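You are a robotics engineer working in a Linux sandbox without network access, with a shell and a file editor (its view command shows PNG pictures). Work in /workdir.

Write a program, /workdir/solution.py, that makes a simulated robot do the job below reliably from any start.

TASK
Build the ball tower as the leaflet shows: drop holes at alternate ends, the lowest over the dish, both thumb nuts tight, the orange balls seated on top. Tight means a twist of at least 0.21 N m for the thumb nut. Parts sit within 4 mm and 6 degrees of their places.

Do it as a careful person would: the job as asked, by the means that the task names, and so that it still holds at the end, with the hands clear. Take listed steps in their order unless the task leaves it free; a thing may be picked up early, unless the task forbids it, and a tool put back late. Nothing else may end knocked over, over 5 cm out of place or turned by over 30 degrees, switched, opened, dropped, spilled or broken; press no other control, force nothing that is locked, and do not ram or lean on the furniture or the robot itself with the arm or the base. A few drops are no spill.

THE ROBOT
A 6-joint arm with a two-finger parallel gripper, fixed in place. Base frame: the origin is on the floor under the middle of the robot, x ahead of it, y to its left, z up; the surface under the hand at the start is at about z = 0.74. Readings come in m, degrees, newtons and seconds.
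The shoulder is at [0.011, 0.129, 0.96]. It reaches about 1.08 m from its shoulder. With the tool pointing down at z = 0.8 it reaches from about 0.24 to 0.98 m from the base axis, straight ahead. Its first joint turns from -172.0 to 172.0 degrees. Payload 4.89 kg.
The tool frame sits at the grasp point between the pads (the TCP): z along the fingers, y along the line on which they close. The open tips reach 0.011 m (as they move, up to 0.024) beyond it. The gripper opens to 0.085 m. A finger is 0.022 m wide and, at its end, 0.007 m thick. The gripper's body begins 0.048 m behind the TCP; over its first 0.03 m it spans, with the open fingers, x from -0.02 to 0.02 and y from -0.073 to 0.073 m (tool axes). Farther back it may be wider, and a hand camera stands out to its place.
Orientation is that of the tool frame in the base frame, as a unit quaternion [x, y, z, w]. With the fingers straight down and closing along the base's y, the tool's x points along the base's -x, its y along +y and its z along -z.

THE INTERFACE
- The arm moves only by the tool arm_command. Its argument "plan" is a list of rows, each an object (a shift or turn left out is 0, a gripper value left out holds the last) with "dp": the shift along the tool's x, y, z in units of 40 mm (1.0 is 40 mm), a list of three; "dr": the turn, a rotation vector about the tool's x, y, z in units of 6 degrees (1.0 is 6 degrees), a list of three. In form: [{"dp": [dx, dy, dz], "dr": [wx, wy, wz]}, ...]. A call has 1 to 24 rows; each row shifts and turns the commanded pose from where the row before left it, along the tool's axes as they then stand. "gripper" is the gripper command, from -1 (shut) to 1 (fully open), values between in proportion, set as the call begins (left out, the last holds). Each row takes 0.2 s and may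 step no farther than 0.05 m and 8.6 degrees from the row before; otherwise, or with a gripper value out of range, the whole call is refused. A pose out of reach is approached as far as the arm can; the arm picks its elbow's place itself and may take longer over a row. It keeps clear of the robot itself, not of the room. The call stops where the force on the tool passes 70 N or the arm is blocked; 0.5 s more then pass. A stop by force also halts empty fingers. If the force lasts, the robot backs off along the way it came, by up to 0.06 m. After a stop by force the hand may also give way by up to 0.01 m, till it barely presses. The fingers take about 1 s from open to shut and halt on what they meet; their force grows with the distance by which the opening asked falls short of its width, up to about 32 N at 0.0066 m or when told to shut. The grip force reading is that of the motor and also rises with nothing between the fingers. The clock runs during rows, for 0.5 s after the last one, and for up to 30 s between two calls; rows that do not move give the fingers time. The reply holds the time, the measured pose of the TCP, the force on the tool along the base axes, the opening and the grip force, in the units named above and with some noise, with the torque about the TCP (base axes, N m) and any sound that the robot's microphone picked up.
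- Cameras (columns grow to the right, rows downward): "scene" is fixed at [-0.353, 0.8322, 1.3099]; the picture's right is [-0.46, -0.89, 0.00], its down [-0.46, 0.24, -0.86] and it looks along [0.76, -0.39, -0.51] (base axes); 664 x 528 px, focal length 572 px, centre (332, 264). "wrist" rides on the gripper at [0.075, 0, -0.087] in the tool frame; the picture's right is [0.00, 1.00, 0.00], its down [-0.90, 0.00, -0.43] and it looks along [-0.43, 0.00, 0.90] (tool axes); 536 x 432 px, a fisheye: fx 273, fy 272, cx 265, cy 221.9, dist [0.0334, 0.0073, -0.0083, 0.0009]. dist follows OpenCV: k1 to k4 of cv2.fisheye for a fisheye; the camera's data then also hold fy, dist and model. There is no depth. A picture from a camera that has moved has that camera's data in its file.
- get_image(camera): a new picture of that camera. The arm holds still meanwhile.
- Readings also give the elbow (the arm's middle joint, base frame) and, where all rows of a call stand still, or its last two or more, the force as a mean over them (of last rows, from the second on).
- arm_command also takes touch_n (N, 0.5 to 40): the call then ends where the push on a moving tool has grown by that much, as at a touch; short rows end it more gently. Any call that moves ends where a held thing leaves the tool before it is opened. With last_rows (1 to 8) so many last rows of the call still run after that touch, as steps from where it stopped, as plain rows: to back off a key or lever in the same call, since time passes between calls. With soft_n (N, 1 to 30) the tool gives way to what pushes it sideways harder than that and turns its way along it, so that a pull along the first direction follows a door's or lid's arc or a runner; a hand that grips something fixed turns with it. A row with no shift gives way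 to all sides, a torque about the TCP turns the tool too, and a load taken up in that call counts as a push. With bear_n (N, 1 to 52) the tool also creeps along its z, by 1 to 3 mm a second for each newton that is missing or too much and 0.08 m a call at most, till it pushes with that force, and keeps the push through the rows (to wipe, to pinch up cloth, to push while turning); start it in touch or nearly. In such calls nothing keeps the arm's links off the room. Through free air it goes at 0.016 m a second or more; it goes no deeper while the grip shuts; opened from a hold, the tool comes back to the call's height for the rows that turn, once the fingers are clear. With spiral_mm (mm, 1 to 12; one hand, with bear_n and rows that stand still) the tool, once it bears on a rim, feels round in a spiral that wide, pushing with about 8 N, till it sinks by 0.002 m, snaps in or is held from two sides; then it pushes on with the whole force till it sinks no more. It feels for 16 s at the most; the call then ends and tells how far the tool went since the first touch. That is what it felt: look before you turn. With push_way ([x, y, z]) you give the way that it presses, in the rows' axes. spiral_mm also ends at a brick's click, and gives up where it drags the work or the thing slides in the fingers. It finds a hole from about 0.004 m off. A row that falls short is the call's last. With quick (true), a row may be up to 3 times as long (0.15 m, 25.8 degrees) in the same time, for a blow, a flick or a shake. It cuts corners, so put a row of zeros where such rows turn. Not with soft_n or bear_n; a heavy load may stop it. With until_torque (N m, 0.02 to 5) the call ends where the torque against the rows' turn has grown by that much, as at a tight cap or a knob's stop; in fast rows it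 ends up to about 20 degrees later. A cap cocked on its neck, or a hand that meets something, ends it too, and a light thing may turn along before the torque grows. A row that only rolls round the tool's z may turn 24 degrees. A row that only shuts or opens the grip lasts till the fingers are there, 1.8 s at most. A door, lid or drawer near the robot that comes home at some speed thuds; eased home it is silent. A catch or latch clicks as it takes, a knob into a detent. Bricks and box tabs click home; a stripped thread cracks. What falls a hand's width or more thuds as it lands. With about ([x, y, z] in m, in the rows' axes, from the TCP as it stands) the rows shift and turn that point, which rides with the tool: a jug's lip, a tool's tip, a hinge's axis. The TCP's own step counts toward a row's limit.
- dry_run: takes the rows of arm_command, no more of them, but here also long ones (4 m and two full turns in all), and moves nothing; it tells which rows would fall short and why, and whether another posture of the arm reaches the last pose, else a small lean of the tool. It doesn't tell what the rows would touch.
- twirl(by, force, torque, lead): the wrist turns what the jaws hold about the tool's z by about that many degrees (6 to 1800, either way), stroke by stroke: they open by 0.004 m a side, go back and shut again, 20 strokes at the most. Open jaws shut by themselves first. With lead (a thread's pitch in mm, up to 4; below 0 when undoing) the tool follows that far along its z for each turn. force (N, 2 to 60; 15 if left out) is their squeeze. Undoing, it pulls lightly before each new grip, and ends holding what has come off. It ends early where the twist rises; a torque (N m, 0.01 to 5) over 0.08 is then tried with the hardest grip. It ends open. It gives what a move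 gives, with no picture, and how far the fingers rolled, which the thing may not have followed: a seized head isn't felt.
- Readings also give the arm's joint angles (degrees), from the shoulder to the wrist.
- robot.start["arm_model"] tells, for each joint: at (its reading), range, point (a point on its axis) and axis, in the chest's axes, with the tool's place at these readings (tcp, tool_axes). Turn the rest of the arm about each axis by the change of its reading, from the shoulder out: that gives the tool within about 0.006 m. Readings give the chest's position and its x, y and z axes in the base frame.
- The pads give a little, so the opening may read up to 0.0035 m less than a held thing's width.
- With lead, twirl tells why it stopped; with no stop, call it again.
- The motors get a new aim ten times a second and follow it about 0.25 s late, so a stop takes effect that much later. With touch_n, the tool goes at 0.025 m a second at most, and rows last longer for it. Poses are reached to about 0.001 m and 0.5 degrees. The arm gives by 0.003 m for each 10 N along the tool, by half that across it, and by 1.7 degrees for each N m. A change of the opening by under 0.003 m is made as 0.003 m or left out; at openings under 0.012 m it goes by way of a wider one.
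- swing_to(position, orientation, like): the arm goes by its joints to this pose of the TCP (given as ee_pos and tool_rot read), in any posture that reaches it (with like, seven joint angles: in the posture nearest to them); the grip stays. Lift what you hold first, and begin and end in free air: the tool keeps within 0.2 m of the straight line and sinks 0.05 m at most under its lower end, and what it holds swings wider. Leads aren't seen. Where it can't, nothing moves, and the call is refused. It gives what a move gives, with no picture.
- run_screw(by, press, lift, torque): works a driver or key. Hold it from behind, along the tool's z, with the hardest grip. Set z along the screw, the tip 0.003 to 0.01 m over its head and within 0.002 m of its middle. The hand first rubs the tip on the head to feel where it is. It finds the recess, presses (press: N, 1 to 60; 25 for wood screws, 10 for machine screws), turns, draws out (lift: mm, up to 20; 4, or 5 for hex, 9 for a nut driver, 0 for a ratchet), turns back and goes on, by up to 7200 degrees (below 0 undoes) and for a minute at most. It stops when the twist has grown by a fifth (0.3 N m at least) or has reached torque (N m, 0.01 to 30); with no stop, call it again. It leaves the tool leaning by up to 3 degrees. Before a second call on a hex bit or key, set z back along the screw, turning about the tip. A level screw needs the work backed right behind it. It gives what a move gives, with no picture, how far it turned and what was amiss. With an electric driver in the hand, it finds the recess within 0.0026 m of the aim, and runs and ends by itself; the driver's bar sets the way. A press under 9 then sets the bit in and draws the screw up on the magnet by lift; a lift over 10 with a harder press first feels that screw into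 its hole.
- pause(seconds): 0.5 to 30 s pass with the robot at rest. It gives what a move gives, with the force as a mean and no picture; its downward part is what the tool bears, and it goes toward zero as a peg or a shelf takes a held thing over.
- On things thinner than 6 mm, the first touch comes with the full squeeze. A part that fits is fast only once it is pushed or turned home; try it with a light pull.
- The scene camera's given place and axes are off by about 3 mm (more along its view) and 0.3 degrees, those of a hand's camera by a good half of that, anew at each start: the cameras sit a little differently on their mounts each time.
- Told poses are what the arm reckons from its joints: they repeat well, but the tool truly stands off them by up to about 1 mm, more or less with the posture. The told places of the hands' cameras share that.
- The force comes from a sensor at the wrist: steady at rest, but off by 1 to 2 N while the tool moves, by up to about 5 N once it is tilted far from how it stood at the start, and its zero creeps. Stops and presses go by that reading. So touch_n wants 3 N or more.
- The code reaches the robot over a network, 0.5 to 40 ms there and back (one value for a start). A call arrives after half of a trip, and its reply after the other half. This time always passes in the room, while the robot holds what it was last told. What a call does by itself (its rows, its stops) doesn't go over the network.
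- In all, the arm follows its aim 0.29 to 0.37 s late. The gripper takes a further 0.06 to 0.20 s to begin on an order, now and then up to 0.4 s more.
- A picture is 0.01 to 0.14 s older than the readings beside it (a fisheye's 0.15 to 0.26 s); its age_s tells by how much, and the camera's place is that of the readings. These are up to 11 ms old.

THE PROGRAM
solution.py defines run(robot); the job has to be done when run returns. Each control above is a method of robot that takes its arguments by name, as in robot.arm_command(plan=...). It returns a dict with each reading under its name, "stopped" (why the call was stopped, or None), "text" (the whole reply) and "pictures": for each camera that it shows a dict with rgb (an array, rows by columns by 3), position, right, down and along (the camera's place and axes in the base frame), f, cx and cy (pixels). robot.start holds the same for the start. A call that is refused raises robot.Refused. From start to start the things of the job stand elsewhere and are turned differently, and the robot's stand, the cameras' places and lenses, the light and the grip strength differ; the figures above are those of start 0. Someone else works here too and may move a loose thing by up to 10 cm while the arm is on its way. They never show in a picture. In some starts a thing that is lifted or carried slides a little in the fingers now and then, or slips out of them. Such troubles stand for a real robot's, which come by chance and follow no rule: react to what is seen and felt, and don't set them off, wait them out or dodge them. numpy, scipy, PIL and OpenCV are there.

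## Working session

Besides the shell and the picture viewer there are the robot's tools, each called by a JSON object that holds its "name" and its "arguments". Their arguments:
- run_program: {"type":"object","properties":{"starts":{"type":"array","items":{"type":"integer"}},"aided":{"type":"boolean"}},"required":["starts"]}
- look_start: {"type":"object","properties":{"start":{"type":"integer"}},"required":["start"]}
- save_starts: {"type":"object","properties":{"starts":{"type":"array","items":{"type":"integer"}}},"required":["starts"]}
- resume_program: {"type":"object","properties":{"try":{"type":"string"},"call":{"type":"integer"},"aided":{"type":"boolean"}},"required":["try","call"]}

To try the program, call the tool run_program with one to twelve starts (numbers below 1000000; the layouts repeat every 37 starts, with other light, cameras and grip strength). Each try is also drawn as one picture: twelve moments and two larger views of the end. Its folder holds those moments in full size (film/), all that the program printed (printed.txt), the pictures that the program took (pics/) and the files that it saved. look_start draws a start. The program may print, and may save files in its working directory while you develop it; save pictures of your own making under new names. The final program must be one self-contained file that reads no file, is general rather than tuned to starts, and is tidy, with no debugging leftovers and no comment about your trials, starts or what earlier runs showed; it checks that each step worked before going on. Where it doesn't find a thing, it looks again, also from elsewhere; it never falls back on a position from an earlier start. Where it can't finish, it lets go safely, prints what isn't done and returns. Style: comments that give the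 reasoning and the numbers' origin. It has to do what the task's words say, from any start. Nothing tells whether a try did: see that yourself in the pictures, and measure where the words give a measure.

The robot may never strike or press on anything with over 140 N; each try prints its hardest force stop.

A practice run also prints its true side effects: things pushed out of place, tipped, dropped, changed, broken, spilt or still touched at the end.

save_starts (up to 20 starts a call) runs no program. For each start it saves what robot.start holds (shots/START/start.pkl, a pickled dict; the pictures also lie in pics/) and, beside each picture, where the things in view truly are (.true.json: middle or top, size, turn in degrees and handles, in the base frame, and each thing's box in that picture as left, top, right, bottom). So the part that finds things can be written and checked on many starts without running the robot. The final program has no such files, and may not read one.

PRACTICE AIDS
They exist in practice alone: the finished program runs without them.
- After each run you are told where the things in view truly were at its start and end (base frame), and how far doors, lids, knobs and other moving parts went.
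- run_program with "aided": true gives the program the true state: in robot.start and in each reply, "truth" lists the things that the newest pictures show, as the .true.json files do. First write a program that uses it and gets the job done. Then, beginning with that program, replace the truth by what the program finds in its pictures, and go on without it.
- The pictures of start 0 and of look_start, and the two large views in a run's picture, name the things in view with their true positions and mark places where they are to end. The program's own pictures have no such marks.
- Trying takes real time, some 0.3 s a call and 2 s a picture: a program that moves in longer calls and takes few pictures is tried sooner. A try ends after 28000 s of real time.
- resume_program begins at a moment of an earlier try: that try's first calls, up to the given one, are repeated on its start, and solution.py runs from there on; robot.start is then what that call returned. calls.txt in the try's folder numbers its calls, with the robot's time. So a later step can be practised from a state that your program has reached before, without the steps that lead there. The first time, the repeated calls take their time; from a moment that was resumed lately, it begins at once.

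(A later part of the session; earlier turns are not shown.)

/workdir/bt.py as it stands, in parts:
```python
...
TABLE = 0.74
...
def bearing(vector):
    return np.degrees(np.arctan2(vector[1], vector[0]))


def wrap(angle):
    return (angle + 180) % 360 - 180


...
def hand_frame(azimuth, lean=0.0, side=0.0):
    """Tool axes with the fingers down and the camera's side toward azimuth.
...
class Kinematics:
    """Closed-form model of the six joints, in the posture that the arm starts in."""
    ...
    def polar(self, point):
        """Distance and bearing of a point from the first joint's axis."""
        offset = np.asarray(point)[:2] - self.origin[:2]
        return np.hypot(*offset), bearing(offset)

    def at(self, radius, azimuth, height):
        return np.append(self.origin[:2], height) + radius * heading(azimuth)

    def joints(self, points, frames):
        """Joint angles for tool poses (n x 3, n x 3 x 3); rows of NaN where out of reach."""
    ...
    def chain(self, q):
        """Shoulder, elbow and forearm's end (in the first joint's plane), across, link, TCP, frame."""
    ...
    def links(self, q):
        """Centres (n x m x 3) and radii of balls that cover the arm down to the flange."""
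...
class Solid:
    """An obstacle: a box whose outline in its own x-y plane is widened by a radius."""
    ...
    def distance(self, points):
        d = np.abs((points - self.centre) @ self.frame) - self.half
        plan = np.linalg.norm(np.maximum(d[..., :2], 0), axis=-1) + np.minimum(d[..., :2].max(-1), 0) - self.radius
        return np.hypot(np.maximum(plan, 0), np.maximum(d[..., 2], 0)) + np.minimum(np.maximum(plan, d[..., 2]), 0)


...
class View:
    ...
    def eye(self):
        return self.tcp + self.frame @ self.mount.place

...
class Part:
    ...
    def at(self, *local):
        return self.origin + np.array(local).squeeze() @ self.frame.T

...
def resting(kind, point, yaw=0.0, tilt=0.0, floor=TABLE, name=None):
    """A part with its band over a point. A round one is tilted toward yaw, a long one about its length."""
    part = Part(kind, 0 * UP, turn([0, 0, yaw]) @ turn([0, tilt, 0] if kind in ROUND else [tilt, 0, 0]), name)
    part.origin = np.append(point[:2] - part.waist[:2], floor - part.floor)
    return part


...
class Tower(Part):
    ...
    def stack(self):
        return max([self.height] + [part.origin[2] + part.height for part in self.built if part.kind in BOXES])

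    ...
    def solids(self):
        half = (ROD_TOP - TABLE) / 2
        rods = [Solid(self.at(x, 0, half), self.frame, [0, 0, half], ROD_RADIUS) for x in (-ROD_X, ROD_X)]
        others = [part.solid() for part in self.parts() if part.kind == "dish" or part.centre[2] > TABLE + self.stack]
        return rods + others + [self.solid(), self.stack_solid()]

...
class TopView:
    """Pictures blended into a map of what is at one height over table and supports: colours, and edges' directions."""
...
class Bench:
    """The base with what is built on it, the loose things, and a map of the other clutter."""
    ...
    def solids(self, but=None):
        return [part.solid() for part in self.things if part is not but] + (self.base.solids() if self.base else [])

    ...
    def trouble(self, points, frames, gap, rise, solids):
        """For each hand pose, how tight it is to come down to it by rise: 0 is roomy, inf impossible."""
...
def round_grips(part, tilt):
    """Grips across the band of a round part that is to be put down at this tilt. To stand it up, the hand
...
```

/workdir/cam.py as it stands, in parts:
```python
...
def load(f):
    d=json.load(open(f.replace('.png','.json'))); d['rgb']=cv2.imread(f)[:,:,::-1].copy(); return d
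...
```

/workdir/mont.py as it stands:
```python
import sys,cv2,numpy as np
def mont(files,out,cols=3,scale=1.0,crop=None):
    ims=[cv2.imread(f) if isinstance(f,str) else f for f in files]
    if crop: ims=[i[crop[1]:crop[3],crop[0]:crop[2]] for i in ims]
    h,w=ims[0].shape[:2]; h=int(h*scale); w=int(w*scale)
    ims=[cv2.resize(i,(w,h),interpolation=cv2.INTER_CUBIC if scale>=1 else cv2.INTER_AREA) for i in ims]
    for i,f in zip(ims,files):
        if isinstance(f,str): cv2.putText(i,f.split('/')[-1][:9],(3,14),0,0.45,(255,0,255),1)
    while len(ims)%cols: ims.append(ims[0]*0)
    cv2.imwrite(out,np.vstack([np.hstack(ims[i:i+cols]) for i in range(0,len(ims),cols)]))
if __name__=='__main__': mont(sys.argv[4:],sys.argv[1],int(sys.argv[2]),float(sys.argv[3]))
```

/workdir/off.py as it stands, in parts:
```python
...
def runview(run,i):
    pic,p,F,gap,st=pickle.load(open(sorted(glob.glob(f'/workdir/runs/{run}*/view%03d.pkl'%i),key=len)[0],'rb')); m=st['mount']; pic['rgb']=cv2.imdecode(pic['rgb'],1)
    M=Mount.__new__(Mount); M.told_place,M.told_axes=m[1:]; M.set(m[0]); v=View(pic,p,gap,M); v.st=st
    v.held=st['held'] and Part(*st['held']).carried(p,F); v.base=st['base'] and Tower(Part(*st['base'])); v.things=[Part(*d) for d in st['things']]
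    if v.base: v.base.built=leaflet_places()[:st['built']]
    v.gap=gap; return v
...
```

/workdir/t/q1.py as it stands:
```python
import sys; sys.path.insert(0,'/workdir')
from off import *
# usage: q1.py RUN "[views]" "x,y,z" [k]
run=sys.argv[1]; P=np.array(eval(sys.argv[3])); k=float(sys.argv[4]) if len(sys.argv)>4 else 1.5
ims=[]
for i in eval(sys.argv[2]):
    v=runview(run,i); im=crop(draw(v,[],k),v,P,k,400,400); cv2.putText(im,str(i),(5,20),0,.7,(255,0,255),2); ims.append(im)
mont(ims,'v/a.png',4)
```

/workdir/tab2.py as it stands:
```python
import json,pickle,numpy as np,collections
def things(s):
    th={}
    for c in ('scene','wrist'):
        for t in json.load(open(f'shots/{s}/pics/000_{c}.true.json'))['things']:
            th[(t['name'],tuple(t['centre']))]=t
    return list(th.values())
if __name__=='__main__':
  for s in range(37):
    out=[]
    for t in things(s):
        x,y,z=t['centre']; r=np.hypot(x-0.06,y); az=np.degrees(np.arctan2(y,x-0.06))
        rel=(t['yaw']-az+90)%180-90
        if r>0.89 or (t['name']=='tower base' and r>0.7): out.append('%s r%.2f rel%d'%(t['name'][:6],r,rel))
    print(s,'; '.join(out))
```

```bash
cd /workdir && cat mock.py; cat t/dev.py; cat t/e9.py; cat t/e12.py; sed -n 80,140p off.py
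```

```text
"""Planning only: an ideal robot and ideal eyes, on saved surveys."""
import sys,time,off,bt
from off import *
class Refused(Exception): pass
class Fake:
    Refused=Refused
    def __init__(s,st):
        s.start=st; s.kin=Kinematics(st); s.p=np.array(st['ee_pos']); s.F=Rotation.from_quat(st['tool_rot']).as_matrix(); s.gap=.085; s.t=0; s.w=None; s.worst=(1,1); s.n=0; s.q=None; s.notes=[]
    def reply(s,stopped=None):
        q=s.q if s.q is not None else s.kin.joints(s.p,s.F)[0]; s.n+=1
        return {'ee_pos':s.p.copy(),'tool_rot':Rotation.from_matrix(s.F).as_quat(),'joint angles':np.insert(q,2,0),'finger_gap':max(s.gap,s.w.grip.width) if s.w.grip else s.gap,'stopped':stopped,'contact_force':[0,0,0],'torque':[0,0,0],'time_s':s.t,'fingers rolled':1080,'grasp_force':0}
    def arm_command(s,plan,gripper=None,**k):
        if gripper is not None: s.gap=(gripper+1)/2*.085
        Q=[]
        for r in plan:
            dp=np.array(r.get('dp',[0,0,0]))*.04; dr=np.array(r.get('dr',[0,0,0]))*6
            if np.linalg.norm(dp)>.05 or np.linalg.norm(dr)>8.6: s.notes.append('REFUSED')
            s.p=s.p+s.F@dp; s.F=s.F@turn(dr); s.t+=.2; q=s.kin.joints(s.p,s.F)[0]
            if np.isnan(q[0]): s.notes.append('short@'+s.w.now)
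            else: s.q=q; Q.append(q)
        s.t+=.5
        if Q:
            h,a=clearance(s.kin,np.array(Q),hand_balls(max(s.gap,s.w.grip.width if s.w.grip else 0)),s.w.bench.base.solids()[:2]+[p.solid() for p in s.w.bench.things if p.kind=='leaflet'])
            if min(h.min(),a.min())<.002: s.notes.append('near %.0f/%.0f@%s'%(h.min()*1000,a.min()*1000,s.w.now))
        return s.reply()
    def twirl(s,**k): s.t+=150; s.p=s.p-.007*UP; return s.reply('the torque asked for')
class V:
    def without(s,p): return s
    glare=None
def same(part,*a,**k):
    r=part.moved(np.zeros(6)); r.match=1; return r
def play(s,verbose=False):
    Vs,F=survey_data(s); st=pickle.load(open(f'shots/{s%37}/start.pkl','rb')); r=Fake(st); w=Builder(r); r.w=w; r.low=[]; w.now='start'
    w.bench.base=Tower([p for p in F if p.kind=='base'][0]); w.bench.things=[p for p in F if p.kind!='base']; w.bench.note_clutter(Vs)
    def look():
        v=V(); v.tcp,v.frame=w.arm.p,w.arm.frame; return v
    w.look=look; w.find_base=lambda: w.views_of_base(); keep=bt.fit,bt.refit,bt.find; bt.fit=bt.refit=same; bt.find=lambda *a,**k:[]
    def say(w,*a,**k):
        if a[0]=='low': r.low.append(a[1:])
        if a[0] in('base','\nMISHAP'): r.notes.append(' '.join(map(str,a)))
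    bt.say=say
    take=w.take; add=w.add
    def t(part,grip):
        z=grip.frame[:,2]; lean=np.degrees(np.arcsin(grip.frame[2,0])); side=np.degrees(np.arcsin(grip.frame[2,1]))
        if verbose or abs(lean)>20 or abs(side)>1 or part.lying: r.notes.append('%s%s(%.0f,%.0f%s)'%(part.name[:4],'L'*int(part.lying),lean,side,'W'*int(grip.width<.01)))
        take(part,grip)
    def a(place): w.now=place.name[:4]; add(place)
    pd=w.put_down
    def p(*a): r.notes.append('down'); pd(*a)
    w.take,w.add,w.put_down=t,a,p; t0=time.time(); w.arm.line([*w.arm.p[:2],TRAVEL])
    try: w.build(); res='ok'
    except Failed as e: res='FAILED '+str(e)
    finally: bt.fit,bt.refit,bt.find=keep
    notes=[n for i,n in enumerate(r.notes) if n not in r.notes[max(0,i-1):i]]
    print(s,'L%d'%(s%37),res,'%.0fs cpu%.0f'%(r.t,time.time()-t0),'low %d mean %d rest %d max %d'%(len(r.low),*np.mean(r.low,0),np.max(r.low,0)[1]),*notes,flush=True); return w
if __name__=='__main__':
    for s in (map(int,sys.argv[1:]) if sys.argv[1:] else sorted(allsurveys(),key=lambda s:s%37)): play(s)

import pickle,glob,time,os
np.set_printoptions(legacy='1.25',precision=2,suppress=True,linewidth=200)
def loaded(robot,cls=Worker):
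    """dev only: a worker with the saved survey of this start"""
    s=int(os.getcwd().split('start')[1].split('_')[0]); f=sorted(glob.glob('/workdir/runs/0[014][812]_start%d/log.pkl'%s))[-1]
    w=cls(robot); m,L=pickle.load(open(f.replace('log.pkl','found.pkl'),'rb')); L0=pickle.load(open(f,'rb'))[0]; w.mount=Mount(*L0[0][1:4]); w.mount.set(m)
    F=[Part(k,o,fr,n) for k,o,fr,n,_ in L]; w.bench.base=Tower([p for p in F if p.kind=='base'][0]); w.bench.things=[p for p in F if p.kind!='base']
    V=[View(pic,p,gap,w.mount) for tag,pic,p,Fr,gap in L0 if tag in 'sb']; w.bench.note_clutter(V)
    w.arm.line([*w.arm.p[:2], TRAVEL]); return logged(w)
def dump(p): return p and (p.kind,p.origin,p.frame,p.name)
def state(w):
    b=w.bench; return dict(held=dump(w.held),base=dump(b.base),built=b.base and len(b.base.built),things=[dump(p) for p in b.things],mount=(w.mount.error,w.mount.told_place,w.mount.told_axes),
        grip=w.grip and dict(w.grip.__dict__,held=dump(w.grip.held),part=None),calls=w.robot.n,truth=w.robot.truth)
class Counted:
    def __init__(s,r): s.r=r; s.n=0; s.truth=None; s.start=r.start; s.Refused=r.Refused
    def __getattr__(s,k):
        f=getattr(s.r,k)
        def g(**a):
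            r=f(**a); s.n+=1; s.truth=r.get('truth')
            for l in r['text'].split('\n'):
                if l.startswith(('heard','the ')) and not (l=='heard: thud' and 'gripper' in a and a['gripper']>-.5): print('[%s]'%l[:50],end=' ')
            return r
        return g
def logged(w):
    w.nv=0; look=w.look; w.robot=w.arm.robot=Counted(w.robot)
    def lk(*a,**k):
        v=look(*a,**k); d=dict(v.data); d['rgb']=cv2.imencode('.png',d['rgb'])[1]
        pickle.dump((d,v.tcp,v.frame,w.arm.gap,state(w)),open('view%03d.pkl'%w.nv,'wb')); w.nv+=1
        if w.bench.map is not None and not os.path.exists('map.pkl'):
            b=w.bench; pickle.dump((b.map.corner,b.map.cell,b.map.height,np.float32(b.room_map),b.table_spots),open('map.pkl','wb'))
        return v
    w.look=lk; return w
def restore(w,folder,i):
    """dev only: the worker's knowledge as it was at picture i of a run"""
    st=pickle.load(open(folder+'/view%03d.pkl'%i,'rb'))[4]; b=w.bench; P=lambda d: d and Part(*d)
    w.mount.told_place,w.mount.told_axes=st['mount'][1:]; w.mount.set(st['mount'][0])
    b.base=Tower(P(st['base'])); b.base.built=leaflet_places()[:st['built']]; b.things=[P(d) for d in st['things']]; w.held=P(st['held'])
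    if st['grip']: w.grip=Grip.__new__(Grip); w.grip.__dict__.update(st['grip']); w.grip.held=P(w.grip.held)
    b.map=TopView.__new__(TopView); b.map.supports=(); b.map.corner,b.map.cell,b.map.height,b.room_map,b.table_spots=pickle.load(open(folder+'/map.pkl','rb')); return w
def say(w,*a,end='\n'):
    print(*[round(float(x),2) if isinstance(x,float) else x for x in a],end=end if end!='\n' else ' | t%.0f c%d v%d\n'%(w.arm.reply['time_s'],w.robot.n,w.nv-1))
class Again:
    """dev only: a robot whose start has the arm model also after a resume"""
    def __init__(s,robot):
        n=int(os.getcwd().split('start')[1].split('_')[0]); s.r=robot; s0=pickle.load(open('/workdir/shots/%d/start.pkl'%(n%37),'rb'))
        s.start={**s0,**robot.start,'pictures':s0['pictures']}
    def __getattr__(s,k): return getattr(s.r,k)

def run(robot):
    w=logged(Builder(robot)); t0=time.process_time()
    try:
        w.survey(); say(w,'survey',w.mount.error*[1e3,1e3,1e3,1,1,1],' '.join('%s%s%d'%(p.name[:3],'L'*int(p.lying),100*p.match) for p in w.bench.things))
        w.build(); res='DONE'
    except Failed as e:
        res='FAILED %s'%e; say(w,res); w.look()
    w.withdraw()
    print(' '*3000); print(res,'cpu %.0f'%(time.process_time()-t0))

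def run(robot):
    """dev: resume from /workdir/resume.txt: start -> (folder, view, recover first?, parts to add)"""
    s=int(os.getcwd().split('start')[1].split('_')[0]); folder,v,rec,more=eval(open('/workdir/resume.txt').read())[s]
    w=restore(logged(Builder(Again(robot))),'/workdir/runs/%s_start%d'%(folder,s),v); b=w.bench; t0=time.process_time(); res='DONE'
    try:
        if rec:
            w.held=None
            b.things=[p for p in b.things if not (isinstance(rec,str) and p.name==rec)]
            w.recover(w.missing()[0])
        for place in w.missing()[:more]: w.build_in(place)
    except Failed as e:
        res='FAILED %s'%e; say(w,res); w.look()
    print(' '*3000); print(res,'cpu %.0f'%(time.process_time()-t0))
    return mount,F

def allsurveys():
    S=surveys(); S.update({s:f'/workdir/runs/008_start{s}/log.pkl' for s in (0,5,8,9,12,13,16,30)}); return S
def survey_data(s):
    f=allsurveys()[s]; V,mount=rawviews(f); m,F=found(f); mount.set(m); return [v for v in V if v.tag in 'sb'],F
def runview(run,i):
    pic,p,F,gap,st=pickle.load(open(sorted(glob.glob(f'/workdir/runs/{run}*/view%03d.pkl'%i),key=len)[0],'rb')); m=st['mount']; pic['rgb']=cv2.imdecode(pic['rgb'],1)
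    M=Mount.__new__(Mount); M.told_place,M.told_axes=m[1:]; M.set(m[0]); v=View(pic,p,gap,M); v.st=st
    v.held=st['held'] and Part(*st['held']).carried(p,F); v.base=st['base'] and Tower(Part(*st['base'])); v.things=[Part(*d) for d in st['things']]
    if v.base: v.base.built=leaflet_places()[:st['built']]
    v.gap=gap; return v
def dots(im,view,P,k,col=(0,255,255)):
    for u in view.project(np.reshape(P,(-1,3))): cv2.circle(im,tuple(np.int32((u+.5)*k*8-4)),8,col,-1,cv2.LINE_AA,3)
def crop(im,view,P,k,w,h):
    c=(view.project(np.array(P))+.5)*k; return cv2.getRectSubPix(im,(w,h),(float(c[0]),float(c[1])))
```

```bash
cd /workdir && python3 - <<'E'
import sys,pickle,glob; sys.path.insert(0,'/workdir')
from off import *
from scipy.optimize import least_squares
for f in glob.glob('runs/055*/printed.txt'):
    D=eval([l for l in open(f) if l.startswith('[(')][0]); print(f,[(d[0],d[1],d[2]) if d else None for d in D])
st=pickle.load(open('shots/0/start.pkl','rb')); kin=Kinematics(st); print(kin.offsets,kin.origin)
D=[d for d in D if d and abs(d[2])>80]
Q=np.array([kin.joints(kin.at(r,a-np.sign(a)*1.5,z),hand_frame(a+180))[0] for r,z,a,_ in D])
for d,q in zip(D,Q): print(d[:3],q.round())
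def balls(q):
    c,r=kin.links(q); elbow,end,across,link,_,_=kin.chain(q)
    extra=np.stack([kin.origin+t*(elbow-kin.origin)+kin.offsets[0]*across for t in (0.1,.2,.3,.4)]+[kin.origin+(kin.offsets[0]+.03)*across],1)
    return np.concatenate([c,extra],1),np.append(r,[.062]*4+[.066])
def res(x):
    c,r=balls(Q); s=Solid([x[0],x[1],1.0],np.eye(3),[0,0,1],x[2]); d=s.distance(c)-r; return d.min(1)
o=least_squares(res,[-.137,-.145,.07]); print(o.x*1000,res(o.x)*1000)
c,r=balls(Q); s=Solid([o.x[0],o.x[1],1.0],np.eye(3),[0,0,1],o.x[2]); print((s.distance(c)-r).argmin(1))
E
```

```text
runs/055_start30/printed.txt [(0.3, 1.06, -86), (0.3, 1.06, 80), (0.45, 1.06, -95), (0.45, 1.06, 116), (0.6, 1.06, -101), (0.6, 1.06, 140), (0.8, 1.06, -113), (0.8, 1.06, 137), (0.3, 0.76, -89), (0.3, 0.76, 152), (0.45, 0.76, -95), (0.45, 0.76, 146), (0.6, 0.76, -101), (0.6, 0.76, 140), (0.8, 0.76, -143), (0.8, 0.76, 134)]
runs/055_start0/printed.txt [(0.3, 1.06, -86), (0.3, 1.06, 80), (0.45, 1.06, -95), (0.45, 1.06, 116), (0.6, 1.06, -101), (0.6, 1.06, 140), (0.8, 1.06, -113), (0.8, 1.06, 134), (0.3, 0.76, -89), (0.3, 0.76, 152), (0.45, 0.76, -95), (0.45, 0.76, 146), (0.6, 0.76, -101), (0.6, 0.76, 140), (0.8, 0.76, -143), (0.8, 0.76, 134)]
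runs/055_start24/printed.txt [(0.3, 1.06, -86), (0.3, 1.06, 80), (0.45, 1.06, -95), (0.45, 1.06, 116), (0.6, 1.06, -101), (0.6, 1.06, 140), (0.8, 1.06, -113), (0.8, 1.06, 137), (0.3, 0.76, -89), (0.3, 0.76, 152), (0.45, 0.76, -95), (0.45, 0.76, 146), (0.6, 0.76, -101), (0.6, 0.76, 140), (0.8, 0.76, -143), (0.8, 0.76, 134)]
[0.14 0.01 0.13] [0.06 0.   0.96]
(0.3, 1.06, -86) [-111.  -32.  125.   93.   90.  -25.]
(0.45, 1.06, -95) [-111.   -7.  109.  102.   90.  -16.]
(0.45, 1.06, 116) [ 97.  -7. 109. 102.  90. -19.]
(0.6, 1.06, -101) [-112.   14.   87.  100.   90.  -11.]
(0.6, 1.06, 140) [126.  14.  87. 100.  90. -14.]
(0.8, 1.06, -113) [-121.   45.   40.   84.   90.   -8.]
(0.8, 1.06, 137) [126.  45.  40.  84.  90. -11.]
(0.3, 0.76, -89) [-114.    9.  156.  165.   90.  -25.]
(0.3, 0.76, 152) [124.   9. 156. 165.  90. -28.]
(0.45, 0.76, -95) [-111.   22.  132.  154.   90.  -16.]
(0.45, 0.76, 146) [127.  22. 132. 154.  90. -19.]
(0.6, 0.76, -101) [-112.   35.  107.  142.   90.  -11.]
(0.6, 0.76, 140) [126.  35. 107. 142.  90. -14.]
(0.8, 0.76, -143) [-151.   56.   65.  120.   90.   -8.]
(0.8, 0.76, 134) [123.  56.  65. 120.  90. -11.]
[ -96.66 -175.8    18.11] [ -3.75  11.1   16.89   5.13  -3.49  -0.25  -3.98  -8.39  -0.32  11.17  -6.34   3.03  -3.49 -19.31   2.01]
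[20 16  9 12 32  6 32 20 32 13 32  6 32  1 32]
```

```bash
cd /workdir && python3 t/q1.py 053_start82 "[174,175,176,177,101,125,126,127]" "0.6116,0.5005,0.769" 1.5; sed -n 1,377p src/c_vision.py
```

```text
# --------------------------------------------------------------------------------------
# Pictures, outlines of the parts, and fitting the one to the other
# --------------------------------------------------------------------------------------

def camera_axes(picture):
    return np.column_stack([picture["right"], picture["down"], picture["along"]])


class Mount:
    """How the wrist camera sits in the tool's frame: as told, and how far that is off."""

    def __init__(self, picture, tcp, frame):
        self.told_place, self.told_axes = (picture["position"] - tcp) @ frame, frame.T @ camera_axes(picture)
        self.set(np.zeros(6))

    def set(self, error):
        self.error = error
        self.place, self.axes = self.told_place + self.told_axes @ error[:3], self.told_axes @ turn(error[3:])


class View:
    """A wrist picture. The camera is placed by the TCP's reading, so that what it sees and where
    the hand goes share the same errors; only its axes are told more finely than the tool's."""

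    def __init__(self, picture, tcp, gap, mount):
        self.data, self.mount = picture, mount
        self.tcp, self.frame = tcp, camera_axes(picture) @ mount.told_axes.T
        self.image = cv2.GaussianBlur(picture["rgb"].astype(np.float32), (0, 0), 0.6)
        self.free = self.unhidden(gap)
        # The share of each pixel's surroundings that is burnt out to white.
        self.glare = cv2.blur(np.float32(self.image.min(2) > 244), (25, 25))

    @property
    def eye(self):
        return self.tcp + self.frame @ self.mount.place

    @property
    def axes(self):
        return self.frame @ self.mount.axes

    def project(self, points):
        """Pixels of points, by OpenCV's fisheye model."""
        d = self.data
        local = (points - self.eye) @ self.axes
        radius = np.hypot(local[..., 0], local[..., 1])
        angle = np.minimum(np.arctan2(radius, local[..., 2]), 1.4)
        scale = angle * np.polyval([*d["dist"][::-1], 1], angle ** 2) / np.maximum(radius, 1e-9)
        return local[..., :2] * scale[..., None] * [d["f"], d["fy"]] + [d["cx"], d["cy"]]

    def unhidden(self, gap):
        """Mask of the pixels that show the room, not the hand or the lens's dark corners."""
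        mask = np.zeros(self.image.shape[:2], np.uint8)
        cv2.circle(mask, (int(self.data["cx"]), int(self.data["cy"])), int(1.08 * self.data["f"]), 1, -1)
        mask[:3], mask[-3:], mask[:, :3], mask[:, -3:] = 0, 0, 0, 0
        tip, half = tip_reach(gap), gap / 2
        # Boxes round a finger, the links behind it, and the palm: x reach, y from and to, z from and to.
        boxes = [(0.0115, half, half + 0.009, tip - 0.04, tip), (0.009, half, half + 0.017, tip - 0.04, tip - 0.012),
                 (0.02, half - 0.002, half + 0.046, tip - 0.06, tip - 0.038),
                 (0.02, half / 2 - 0.004, 0.073, -0.07, tip - 0.056), (0.021, 0, 0.04, -0.07, -0.05)]
        for (x, y0, y1, z0, z1), sign in itertools.product(boxes, (1, -1)):
            corners = np.array(list(itertools.product((-x, x), (sign * y0, sign * y1), (z0, z1))))
            pixels = self.project(self.tcp + corners @ self.frame.T)
            cv2.fillConvexPoly(mask, cv2.convexHull(np.int32(pixels + 0.5)), 0)
        return cv2.erode(mask, np.ones((3, 3), np.uint8))

    def without(self, solid):
        """This view with something in the foreground masked out."""
        twin = copy.copy(self)
        half = solid.half + [solid.radius + 0.001, solid.radius + 0.001, 0.001]
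        if solid.radius:
            rim = np.vstack([arc(z * UP, half[0], 16)[:, :3] for z in (-half[2], half[2])])
        else:
            rim = np.array(list(itertools.product(np.linspace(-1, 1, 9), (-1, 1), (-1, 1)))) * half
        twin.free = self.free.copy()
        cv2.fillConvexPoly(twin.free, cv2.convexHull(np.int32(self.project(solid.centre + rim @ solid.frame.T) + 0.5)), 0)
        return twin

    def index(self, pixels):
        pixels = np.clip(pixels + 0.5, 0, np.array(self.free.shape[::-1]) - 1).astype(int)
        return pixels[..., 1], pixels[..., 0]

    def shows(self, pixels):
        return self.free[self.index(pixels)] > 0

    def colours(self, pixels):
        flat = np.float32(pixels).reshape(-1, pixels.shape[-2], 2)
        return cv2.remap(self.image, flat, None, cv2.INTER_LINEAR).reshape(*pixels.shape[:-1], 3)


# An outline is a table with a row for each sample: the point, the direction along the
# edge, and its style: any edge, one that is darker on its left, a dark line or a bright line.
EDGE, HOLE, PRINT, RIM = range(4)


def segment(a, b, count, style=EDGE):
    a, b = np.array(a, float), np.array(b, float)
    points = a + ((np.arange(count) + 0.5) / count)[:, None] * (b - a)
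    return np.column_stack([points, np.tile(unit(b - a), (count, 1)), np.full(count, style)])


def arc(centre, radius, count, style=EDGE, middle=0.0, span=360.0):
    angles = middle + span * ((np.arange(count) + 0.5) / count - 0.5)
    return np.column_stack([centre + radius * heading(angles), heading(angles + 90), np.full(count, style)])


def placed(rows, origin, frame=np.eye(3)):
    return np.column_stack([rows[:, :3] @ frame.T + origin, rows[:, 3:6] @ frame.T, rows[:, 6]])


def slab_outline(eye, size, thickness):
    """The edges of the face of a slab that is toward the eye, and the far edges of those sides that it sees."""
    middle = (size[2] - thickness / 2) * UP
    # The narrow faces are only taken where the eye is over 60 degrees off the wide ones.
    roll = turn([90 * round(bearing([(eye - middle)[2] * 1.7, -eye[1]]) / 90), 0, 0])
    eye, size = (eye - middle) @ roll, np.abs([*size[:2], thickness] @ roll)
    corners = np.array([(1, -1, 1), (1, 1, 1), (-1, 1, 1), (-1, -1, 1)]) * size / 2
    rows = []
    for a, b in zip(corners, np.roll(corners, -1, 0)):
        top = segment(a, b, int(np.linalg.norm(b - a) / 0.007) + 3)
        sight = eye - top[:, :3]
        # The angle that the side fills. Under 0.009 (2.5 px) its two edges blur into one.
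        width = size[2] * (sight @ np.cross(top[0, 3:6], UP)) / np.sum(sight ** 2, 1)
        rows += [top[(width < 0.001) | (width > 0.009)], placed(top[width > 0.009], -size[2] * UP)]
    return placed(np.vstack(rows), middle, roll)


def holes_outline(eye, holes, bottom, top):
    """The mouths of holes (x, radius) through a slab, on whichever face the eye sees well."""
    rise = unit(eye - (bottom + top) / 2 * UP)[2]
    if abs(rise) < 0.2:
        return []
    face = (top * UP, np.eye(3)) if rise > 0 else (bottom * UP, turn([180, 0, 0]))
    return [placed(arc([x, 0, 0], radius, int(7 + 1200 * radius), HOLE), *face) for x, radius in holes]


def tube_outline(eye, radius, height, bore, count=24, style=HOLE):
    """A tube that stands on the origin: its two sides, its rims, and the bore's mouth."""
    toward, off = bearing(eye), np.hypot(*eye[:2])
    near = np.degrees(np.arccos(min(1, radius / max(off, 1e-6))))
    rows = []
    for z, facing in ((height, eye[2] - height), (0, -eye[2])):
        rise = facing / np.linalg.norm(eye - z * UP)
        if rise > 0.2:
            mouth = arc(z * UP, bore, count * 2 // 3, style)
            mouth[:, 3:6] *= 1 if z else -1
            rows += [arc(z * UP, radius, count), mouth]
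        elif near > 30:
            rows.append(arc(z * UP, radius, count // 3, EDGE, toward, 1.5 * near))
    sides = int(height * off / np.linalg.norm(eye) / 0.003)
    if near > 30 and sides:
        rows += [segment(foot, foot + height * UP, sides) for foot in radius * heading(toward + np.array([near, -near]))]
    return np.vstack(rows)


def turned_outline(eye, profile):
    """All the rims and flanks of a round thing that the thing itself does not hide from the eye."""
    rows = [arc(z * UP, radius, int(8 + 1200 * radius)) for radius, z in profile if radius]
    for (r0, z0), (r1, z1) in zip(profile, profile[1:]):
        # Sights graze a cone this far round from the side that faces the eye.
        cosine = (r0 + (eye[2] - z0) * (r1 - r0) / (z1 - z0)) / max(np.hypot(*eye[:2]), 1e-6) if z1 > z0 else 1
        for way in heading(bearing(eye) + np.degrees(np.arccos(cosine)) * np.array([1, -1])) if abs(cosine) < 1 else ():
            rows.append(segment(r0 * way + z0 * UP, r1 * way + z1 * UP, int((z1 - z0) / 0.003) + 1))
    rows = np.vstack(rows)
    # Each sight is followed through a drawing of the cross-section, at 4 px to the millimetre.
    body = cv2.erode(cv2.fillPoly(np.zeros((160, 160), np.uint8), [np.int32(profile * 4000 + 8)], 1), np.ones((3, 3)))
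    sights = rows[:, None, :3] + np.linspace(0.001, 0.055, 55)[:, None] * unit(eye - rows[:, None, :3])
    across, up = np.int32(np.clip(np.array([np.hypot(*sights.T[:2]), sights.T[2]]) * 4000 + 8, 0, 159))
    return rows[~body[up, across].any(0)]


def ball_outline(eye, radius=0.0095):
    sight = eye - radius * UP
    axis = unit(sight)
    side = unit(np.cross(axis, [0.3, 1, 0]))
    sine = radius / np.linalg.norm(sight)
    return placed(arc(radius * sine * UP, radius * np.sqrt(1 - sine ** 2), 24), radius * UP,
                  np.column_stack([side, np.cross(axis, side), axis]))


def ramp_outline(eye):
    top, rise = BOXES["ramp"][2], unit(eye)[2]
    holes = [(-ROD_X, 0.0044), (ROD_X, 0.0044)] + [(DROP_X, 0.0105)] * int(rise < 0)
    rows = [slab_outline(eye, BOXES["ramp"], top)] + holes_outline(eye, holes, 0, top)
    if rise > 0.2:
        # The channel: square at its shallow end, round about the drop hole.
        rows += [segment([-0.0845, 0.0105, top], [-0.0845, -0.0105, top], 6), arc([DROP_X, 0, top], 0.0105, 12, HOLE, 0, 170)]
        rows += [segment([-0.06, y, top], [DROP_X, y, top], 14) for y in (-0.0105, 0.0105)]
    return np.vstack(rows)


def bar_outline(eye):
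    top, rise = BOXES["bar"][2], unit(eye)[2]
    holes = [(FUNNEL_X, 0.014), (SEATS_X[0], 0.006), (SEATS_X[1], 0.006)] + [(-ROD_X, 0.0043), (ROD_X, 0.0043)] * int(rise > 0)
    rows = [slab_outline(eye, BOXES["bar"], BAR_PLATE)] + holes_outline(eye, holes, top - BAR_PLATE, top)
    # From above, the plate hides the two legs that it stands on.
    for foot in np.array([[-ROD_X, 0, 0], [ROD_X, 0, 0]]) if eye[2] < 0.6 * abs(eye[1]) else ():
        rows.append(placed(tube_outline(eye - foot, 0.009, top - BAR_PLATE, 0.0044), foot))
    return np.vstack(rows)


def base_outline(eye):
    top = BOXES["base"][2]
    return np.vstack([slab_outline(eye, BOXES["base"], top), arc([DROP_X, 0, top], 0.0264, 40, PRINT)])


def leaflet_outline(eye):
    """The leaflet's edges; its foot lies along x and it leans back toward y."""
    width, length, foot = BOXES["leaflet"]
    right, up = np.array([width / 2, 0, 0]), length * turn([LEAFLET_SLOPE, 0, 0])[:, 1]
    corners = np.array([-right, right, right + up, -right + up]) + foot * UP
    return np.vstack([segment(a, b, 25) for a, b in zip(corners, np.roll(corners, -1, 0))])


def in_fingers(eye):
    """Chamfers gleam like the face beside them, except this close, where they mirror the dark hand."""
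    return np.linalg.norm(eye) < 0.165


def spacer_outline(eye):
    if not in_fingers(eye):
        return tube_outline(eye, 0.0088, 0.024, 0.0044)
    chamfer = 0.0007 * UP
    rows = placed(tube_outline(eye - chamfer, 0.009, 0.0226, 0.0051), chamfer)
    rows[rows[:, 6] == HOLE, 2] = 0.024 * (eye[2] > 0)
    return rows


def nut_outline(eye):
    """The upper face. The lower edge is rounded and stands on a collar, so it only shows from close by."""
    top = ROUND["nut"][1] * UP
    rows = [arc(top, 0.0136, 32), arc(top, 0.0049 if in_fingers(eye) else 0.0044, 20, HOLE)]
    return np.vstack(rows + [arc(0.0063 * UP, 0.014, 10, EDGE, bearing(eye), 110)] * int(in_fingers(eye) and unit(eye)[2] < 0.93))


def rim_outline(eye, kind):
    """The white rim, 2.6 mm thick, of dish or funnel. From afar it is one line."""
    radius, height = ROUND[kind]
    if np.linalg.norm(eye) > 0.2:
        return arc(height * UP, radius - 0.0013, 40, RIM)
    outer = arc(height * UP, radius, 32, HOLE) * [1, 1, 1, -1, -1, -1, 1]
    return np.vstack([outer, arc(height * UP, radius - 0.0026, 32, HOLE)])


def funnel_outline(eye):
    """The rim, and both ends of the spout's bore as far as the eye can look in."""
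    def seen_through(rows, radius, height):
        crossing = rows[:, :3] + (eye - rows[:, :3]) * (height - rows[:, 2:3]) / (eye[2] - rows[:, 2:3])
        return rows[np.hypot(*crossing.T[:2]) < radius - 0.001]

    (radius, height), bore, throat = ROUND["funnel"], 0.0104, 0.009
    spout = arc(throat * UP, bore, 24)
    if np.linalg.norm(eye) < 0.2:
        spout = np.vstack([spout, seen_through(arc(0 * UP, bore, 32), bore, throat)])
    return np.vstack([rim_outline(eye, "funnel"), seen_through(spout, radius - 0.0026, height)])


OUTLINES = {
    "base": base_outline,
    "ramp": ramp_outline,
    "bar": bar_outline,
    "board": lambda eye: slab_outline(eye, BOXES["board"], BOXES["board"][2]),
    "leaflet": leaflet_outline,
    "spacer": spacer_outline,
    "nut": nut_outline,
    "nut on rod": lambda eye: nut_outline(eye)[:32],       # the rod fills its bore
    "dish": lambda eye: rim_outline(eye, "dish"),
    "funnel": funnel_outline,
    "ball": ball_outline,
}


class Part:
    """A thing of the kit. Its origin is the middle of its underside; long parts lie along their x."""

    def __init__(self, kind, origin, frame=np.eye(3), name=None):
        self.kind, self.name, self.shape = kind, name or kind, kind
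        self.origin, self.frame = np.array(origin, float), frame
        self.match = 0.0

    def at(self, *local):
        return self.origin + np.array(local).squeeze() @ self.frame.T

    def moved(self, change, pivot=None):
        """A copy, shifted by change[:3] and turned by change[3:] (base axes) about a point."""
        pivot = self.centre if pivot is None else pivot
        spin = turn(change[3:])
        return self.carried(pivot + change[:3] - spin @ pivot, spin)

    def carried(self, point, frame):
        """Where a part that is given in the tool's frame is, with the tool at this pose."""
        twin = copy.copy(self)
        twin.origin, twin.frame = point + frame @ self.origin, frame @ self.frame
        return twin

    def in_tool(self, point, frame):
        return self.carried(-point @ frame, frame.T)

    @property
    def yaw(self):
        return bearing(self.frame[:, 0])

    @property
    def height(self):
        return (BOXES.get(self.kind) or ROUND[self.kind])[-1]

    @property
    def centre(self):
        return self.at(0, 0, self.height / 2)

    @property
    def rolled(self):
        """Whether it is a spacer that lies on its side."""
        return self.kind == "spacer" and bool(abs(self.frame[2, 2]) < 0.7)

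    @property
    def lying(self):
        """Whether it is more than 5 degrees off the upright."""
        return bool(self.frame[2, 2] < 0.996)

    @property
    def tilt(self):
        """As resting takes it."""
        return bearing([self.frame[2, 2], np.hypot(*self.frame[2, :2]) if self.kind in ROUND else self.frame[2, 1]])

    @property
    def floor(self):
        """The height of its lowest point."""
        out, up = PROFILES[self.kind].T
        if self.kind == "ball":
            return self.centre[2] - out.max()
        if self.kind in ROUND:
            return self.origin[2] + np.min(up * self.frame[2, 2] - out * np.hypot(*self.frame[2, :2]))
        ends = BOXES[self.kind][0] / 2 * abs(self.frame[2, 0])
        return self.origin[2] + np.min(up * self.frame[2, 2] - out * abs(self.frame[2, 1])) - ends

    @property
    def band(self):
        """Where the pads can hold it, which is where it is widest: that width, and the band's thickness and height."""
        out, up = PROFILES[self.kind].T
        return 2 * out.max(), np.ptp(up[out == out.max()]), np.mean(up[out == out.max()])

    @property
    def waist(self):
        return self.at(0, 0, self.band[2])

    def outline(self, eye):
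        if self.lying and self.kind in ("nut", "dish", "funnel"):
            return turned_outline(eye, PROFILES[self.kind])
        return OUTLINES[self.shape](eye)

    def solid(self):
        if self.kind == "leaflet":
            # The face, and the stand behind it as a thick slab.
            frame, half = self.frame @ turn([LEAFLET_SLOPE, 0, 0]), np.array([*BOXES["leaflet"][:2], 0.15]) / 2
            return Solid(self.at(0, 0, self.height) + frame @ (half * [0, 1, -1]), frame, half)
        if self.kind in ROUND:
            return Solid(self.centre, self.frame, [0, 0, self.height / 2], ROUND[self.kind][0])
        return Solid(self.centre, self.frame, np.array(BOXES[self.kind]) / 2)


def resting(kind, point, yaw=0.0, tilt=0.0, floor=TABLE, name=None):
    """A part with its band over a point. A round one is tilted toward yaw, a long one about its length."""
    part = Part(kind, 0 * UP, turn([0, 0, yaw]) @ turn([0, tilt, 0] if kind in ROUND else [tilt, 0, 0]), name)
    part.origin = np.append(point[:2] - part.waist[:2], floor - part.floor)
    return part


def in_sight(rows, eye, solids):
    """The samples of an outline that none of the solids hides from the eye."""
    for solid in solids:
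        sights = rows[:, None, :3] + np.linspace(0, 1, 60)[:, None] * (eye - rows[:, None, :3])
        rows = rows[solid.distance(sights).min(1) > 0]
    return rows
```

View /workdir/v/a.png

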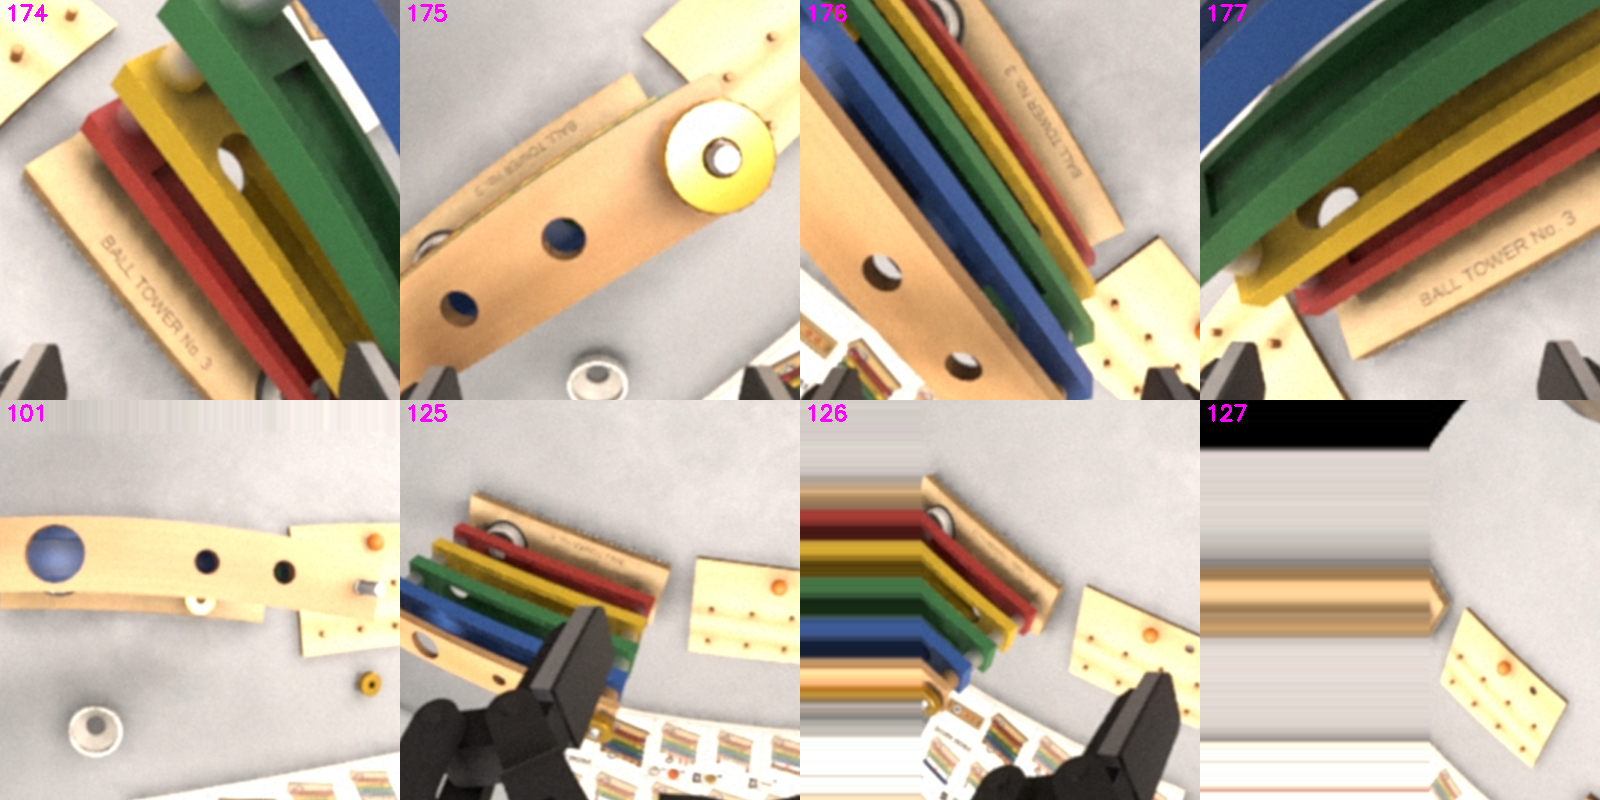

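```bash
cd /workdir && python3 - <<'E'
import sys,pickle,glob; sys.path.insert(0,'/workdir')
from off import *
st=pickle.load(open('shots/8/start.pkl','rb')); kin=Kinematics(st)
v=runview('053_start82',177); b=Bench(kin); b.base=v.base; b.things=v.things
b.map=TopView.__new__(TopView); b.map.supports=(); b.map.corner,b.map.cell,b.map.height,b.room_map,b.table_spots=pickle.load(open('runs/053_start82/map.pkl','rb'))
T=b.base
def stack(self=T):
    lo=.046
    return Solid(self.at(0,0,(self.stack+lo)/2),self.frame,[.12,.017,(self.stack-lo)/2])
T.stack_solid=stack
for loc in [(-.0586,.0246),(-.0586,-.0246),(0,.015),(0,-.015),(0,.03),(0,-.03),(0,.008),(0,-.008)]:
  for tilt in (0,180):
    p=resting('nut',T.at(*loc,0),0,tilt,TABLE+.022)
    G=round_grips(p,0); ok=[]
    for op in {g.opening for g in G}:
        g=[x for x in G if x.opening==op]
        c=b.trouble(np.array([x.point for x in g]),np.array([x.frame for x in g]),op,0,b.solids())
        ok+=[(round(float(cc),1),round(np.degrees(np.arcsin(x.frame[2,0]))),round(wrap(bearing(x.frame[:,1])-T.yaw))) for cc,x in zip(c,g) if np.isfinite(cc)]
    print(loc,tilt,round(kin.polar(p.centre)[0],3),len(ok),sorted(ok)[:6])
E
```

```text
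(-0.0586, 0.0246) 0 0.745 0 []
(-0.0586, 0.0246) 180 0.745 0 []
(-0.0586, -0.0246) 0 0.697 2 [(2.7, -38, 177), (2.8, -45, 177)]
(-0.0586, -0.0246) 180 0.697 0 []
(0, 0.015) 0 0.729 0 []
(0, 0.015) 180 0.729 0 []
(0, -0.015) 0 0.699 0 []
(0, -0.015) 180 0.699 0 []
(0, 0.03) 0 0.744 3 [(3.8, -32, 12), (4.2, -32, 12), (4.4, -26, 12)]
(0, 0.03) 180 0.744 0 []
(0, -0.03) 0 0.684 27 [(0.7, -32, 177), (0.8, -26, 177), (1.0, -52, 177), (1.0, -38, 177), (1.1, -45, 177), (1.2, -32, 177)]
(0, -0.03) 180 0.684 4 [(2.4, -45, 177), (2.7, -38, 177), (3.0, -38, 177), (3.1, -45, 177)]
(0, 0.008) 0 0.722 0 []
(0, 0.008) 180 0.722 0 []
(0, -0.008) 0 0.706 0 []
(0, -0.008) 180 0.706 0 []
```

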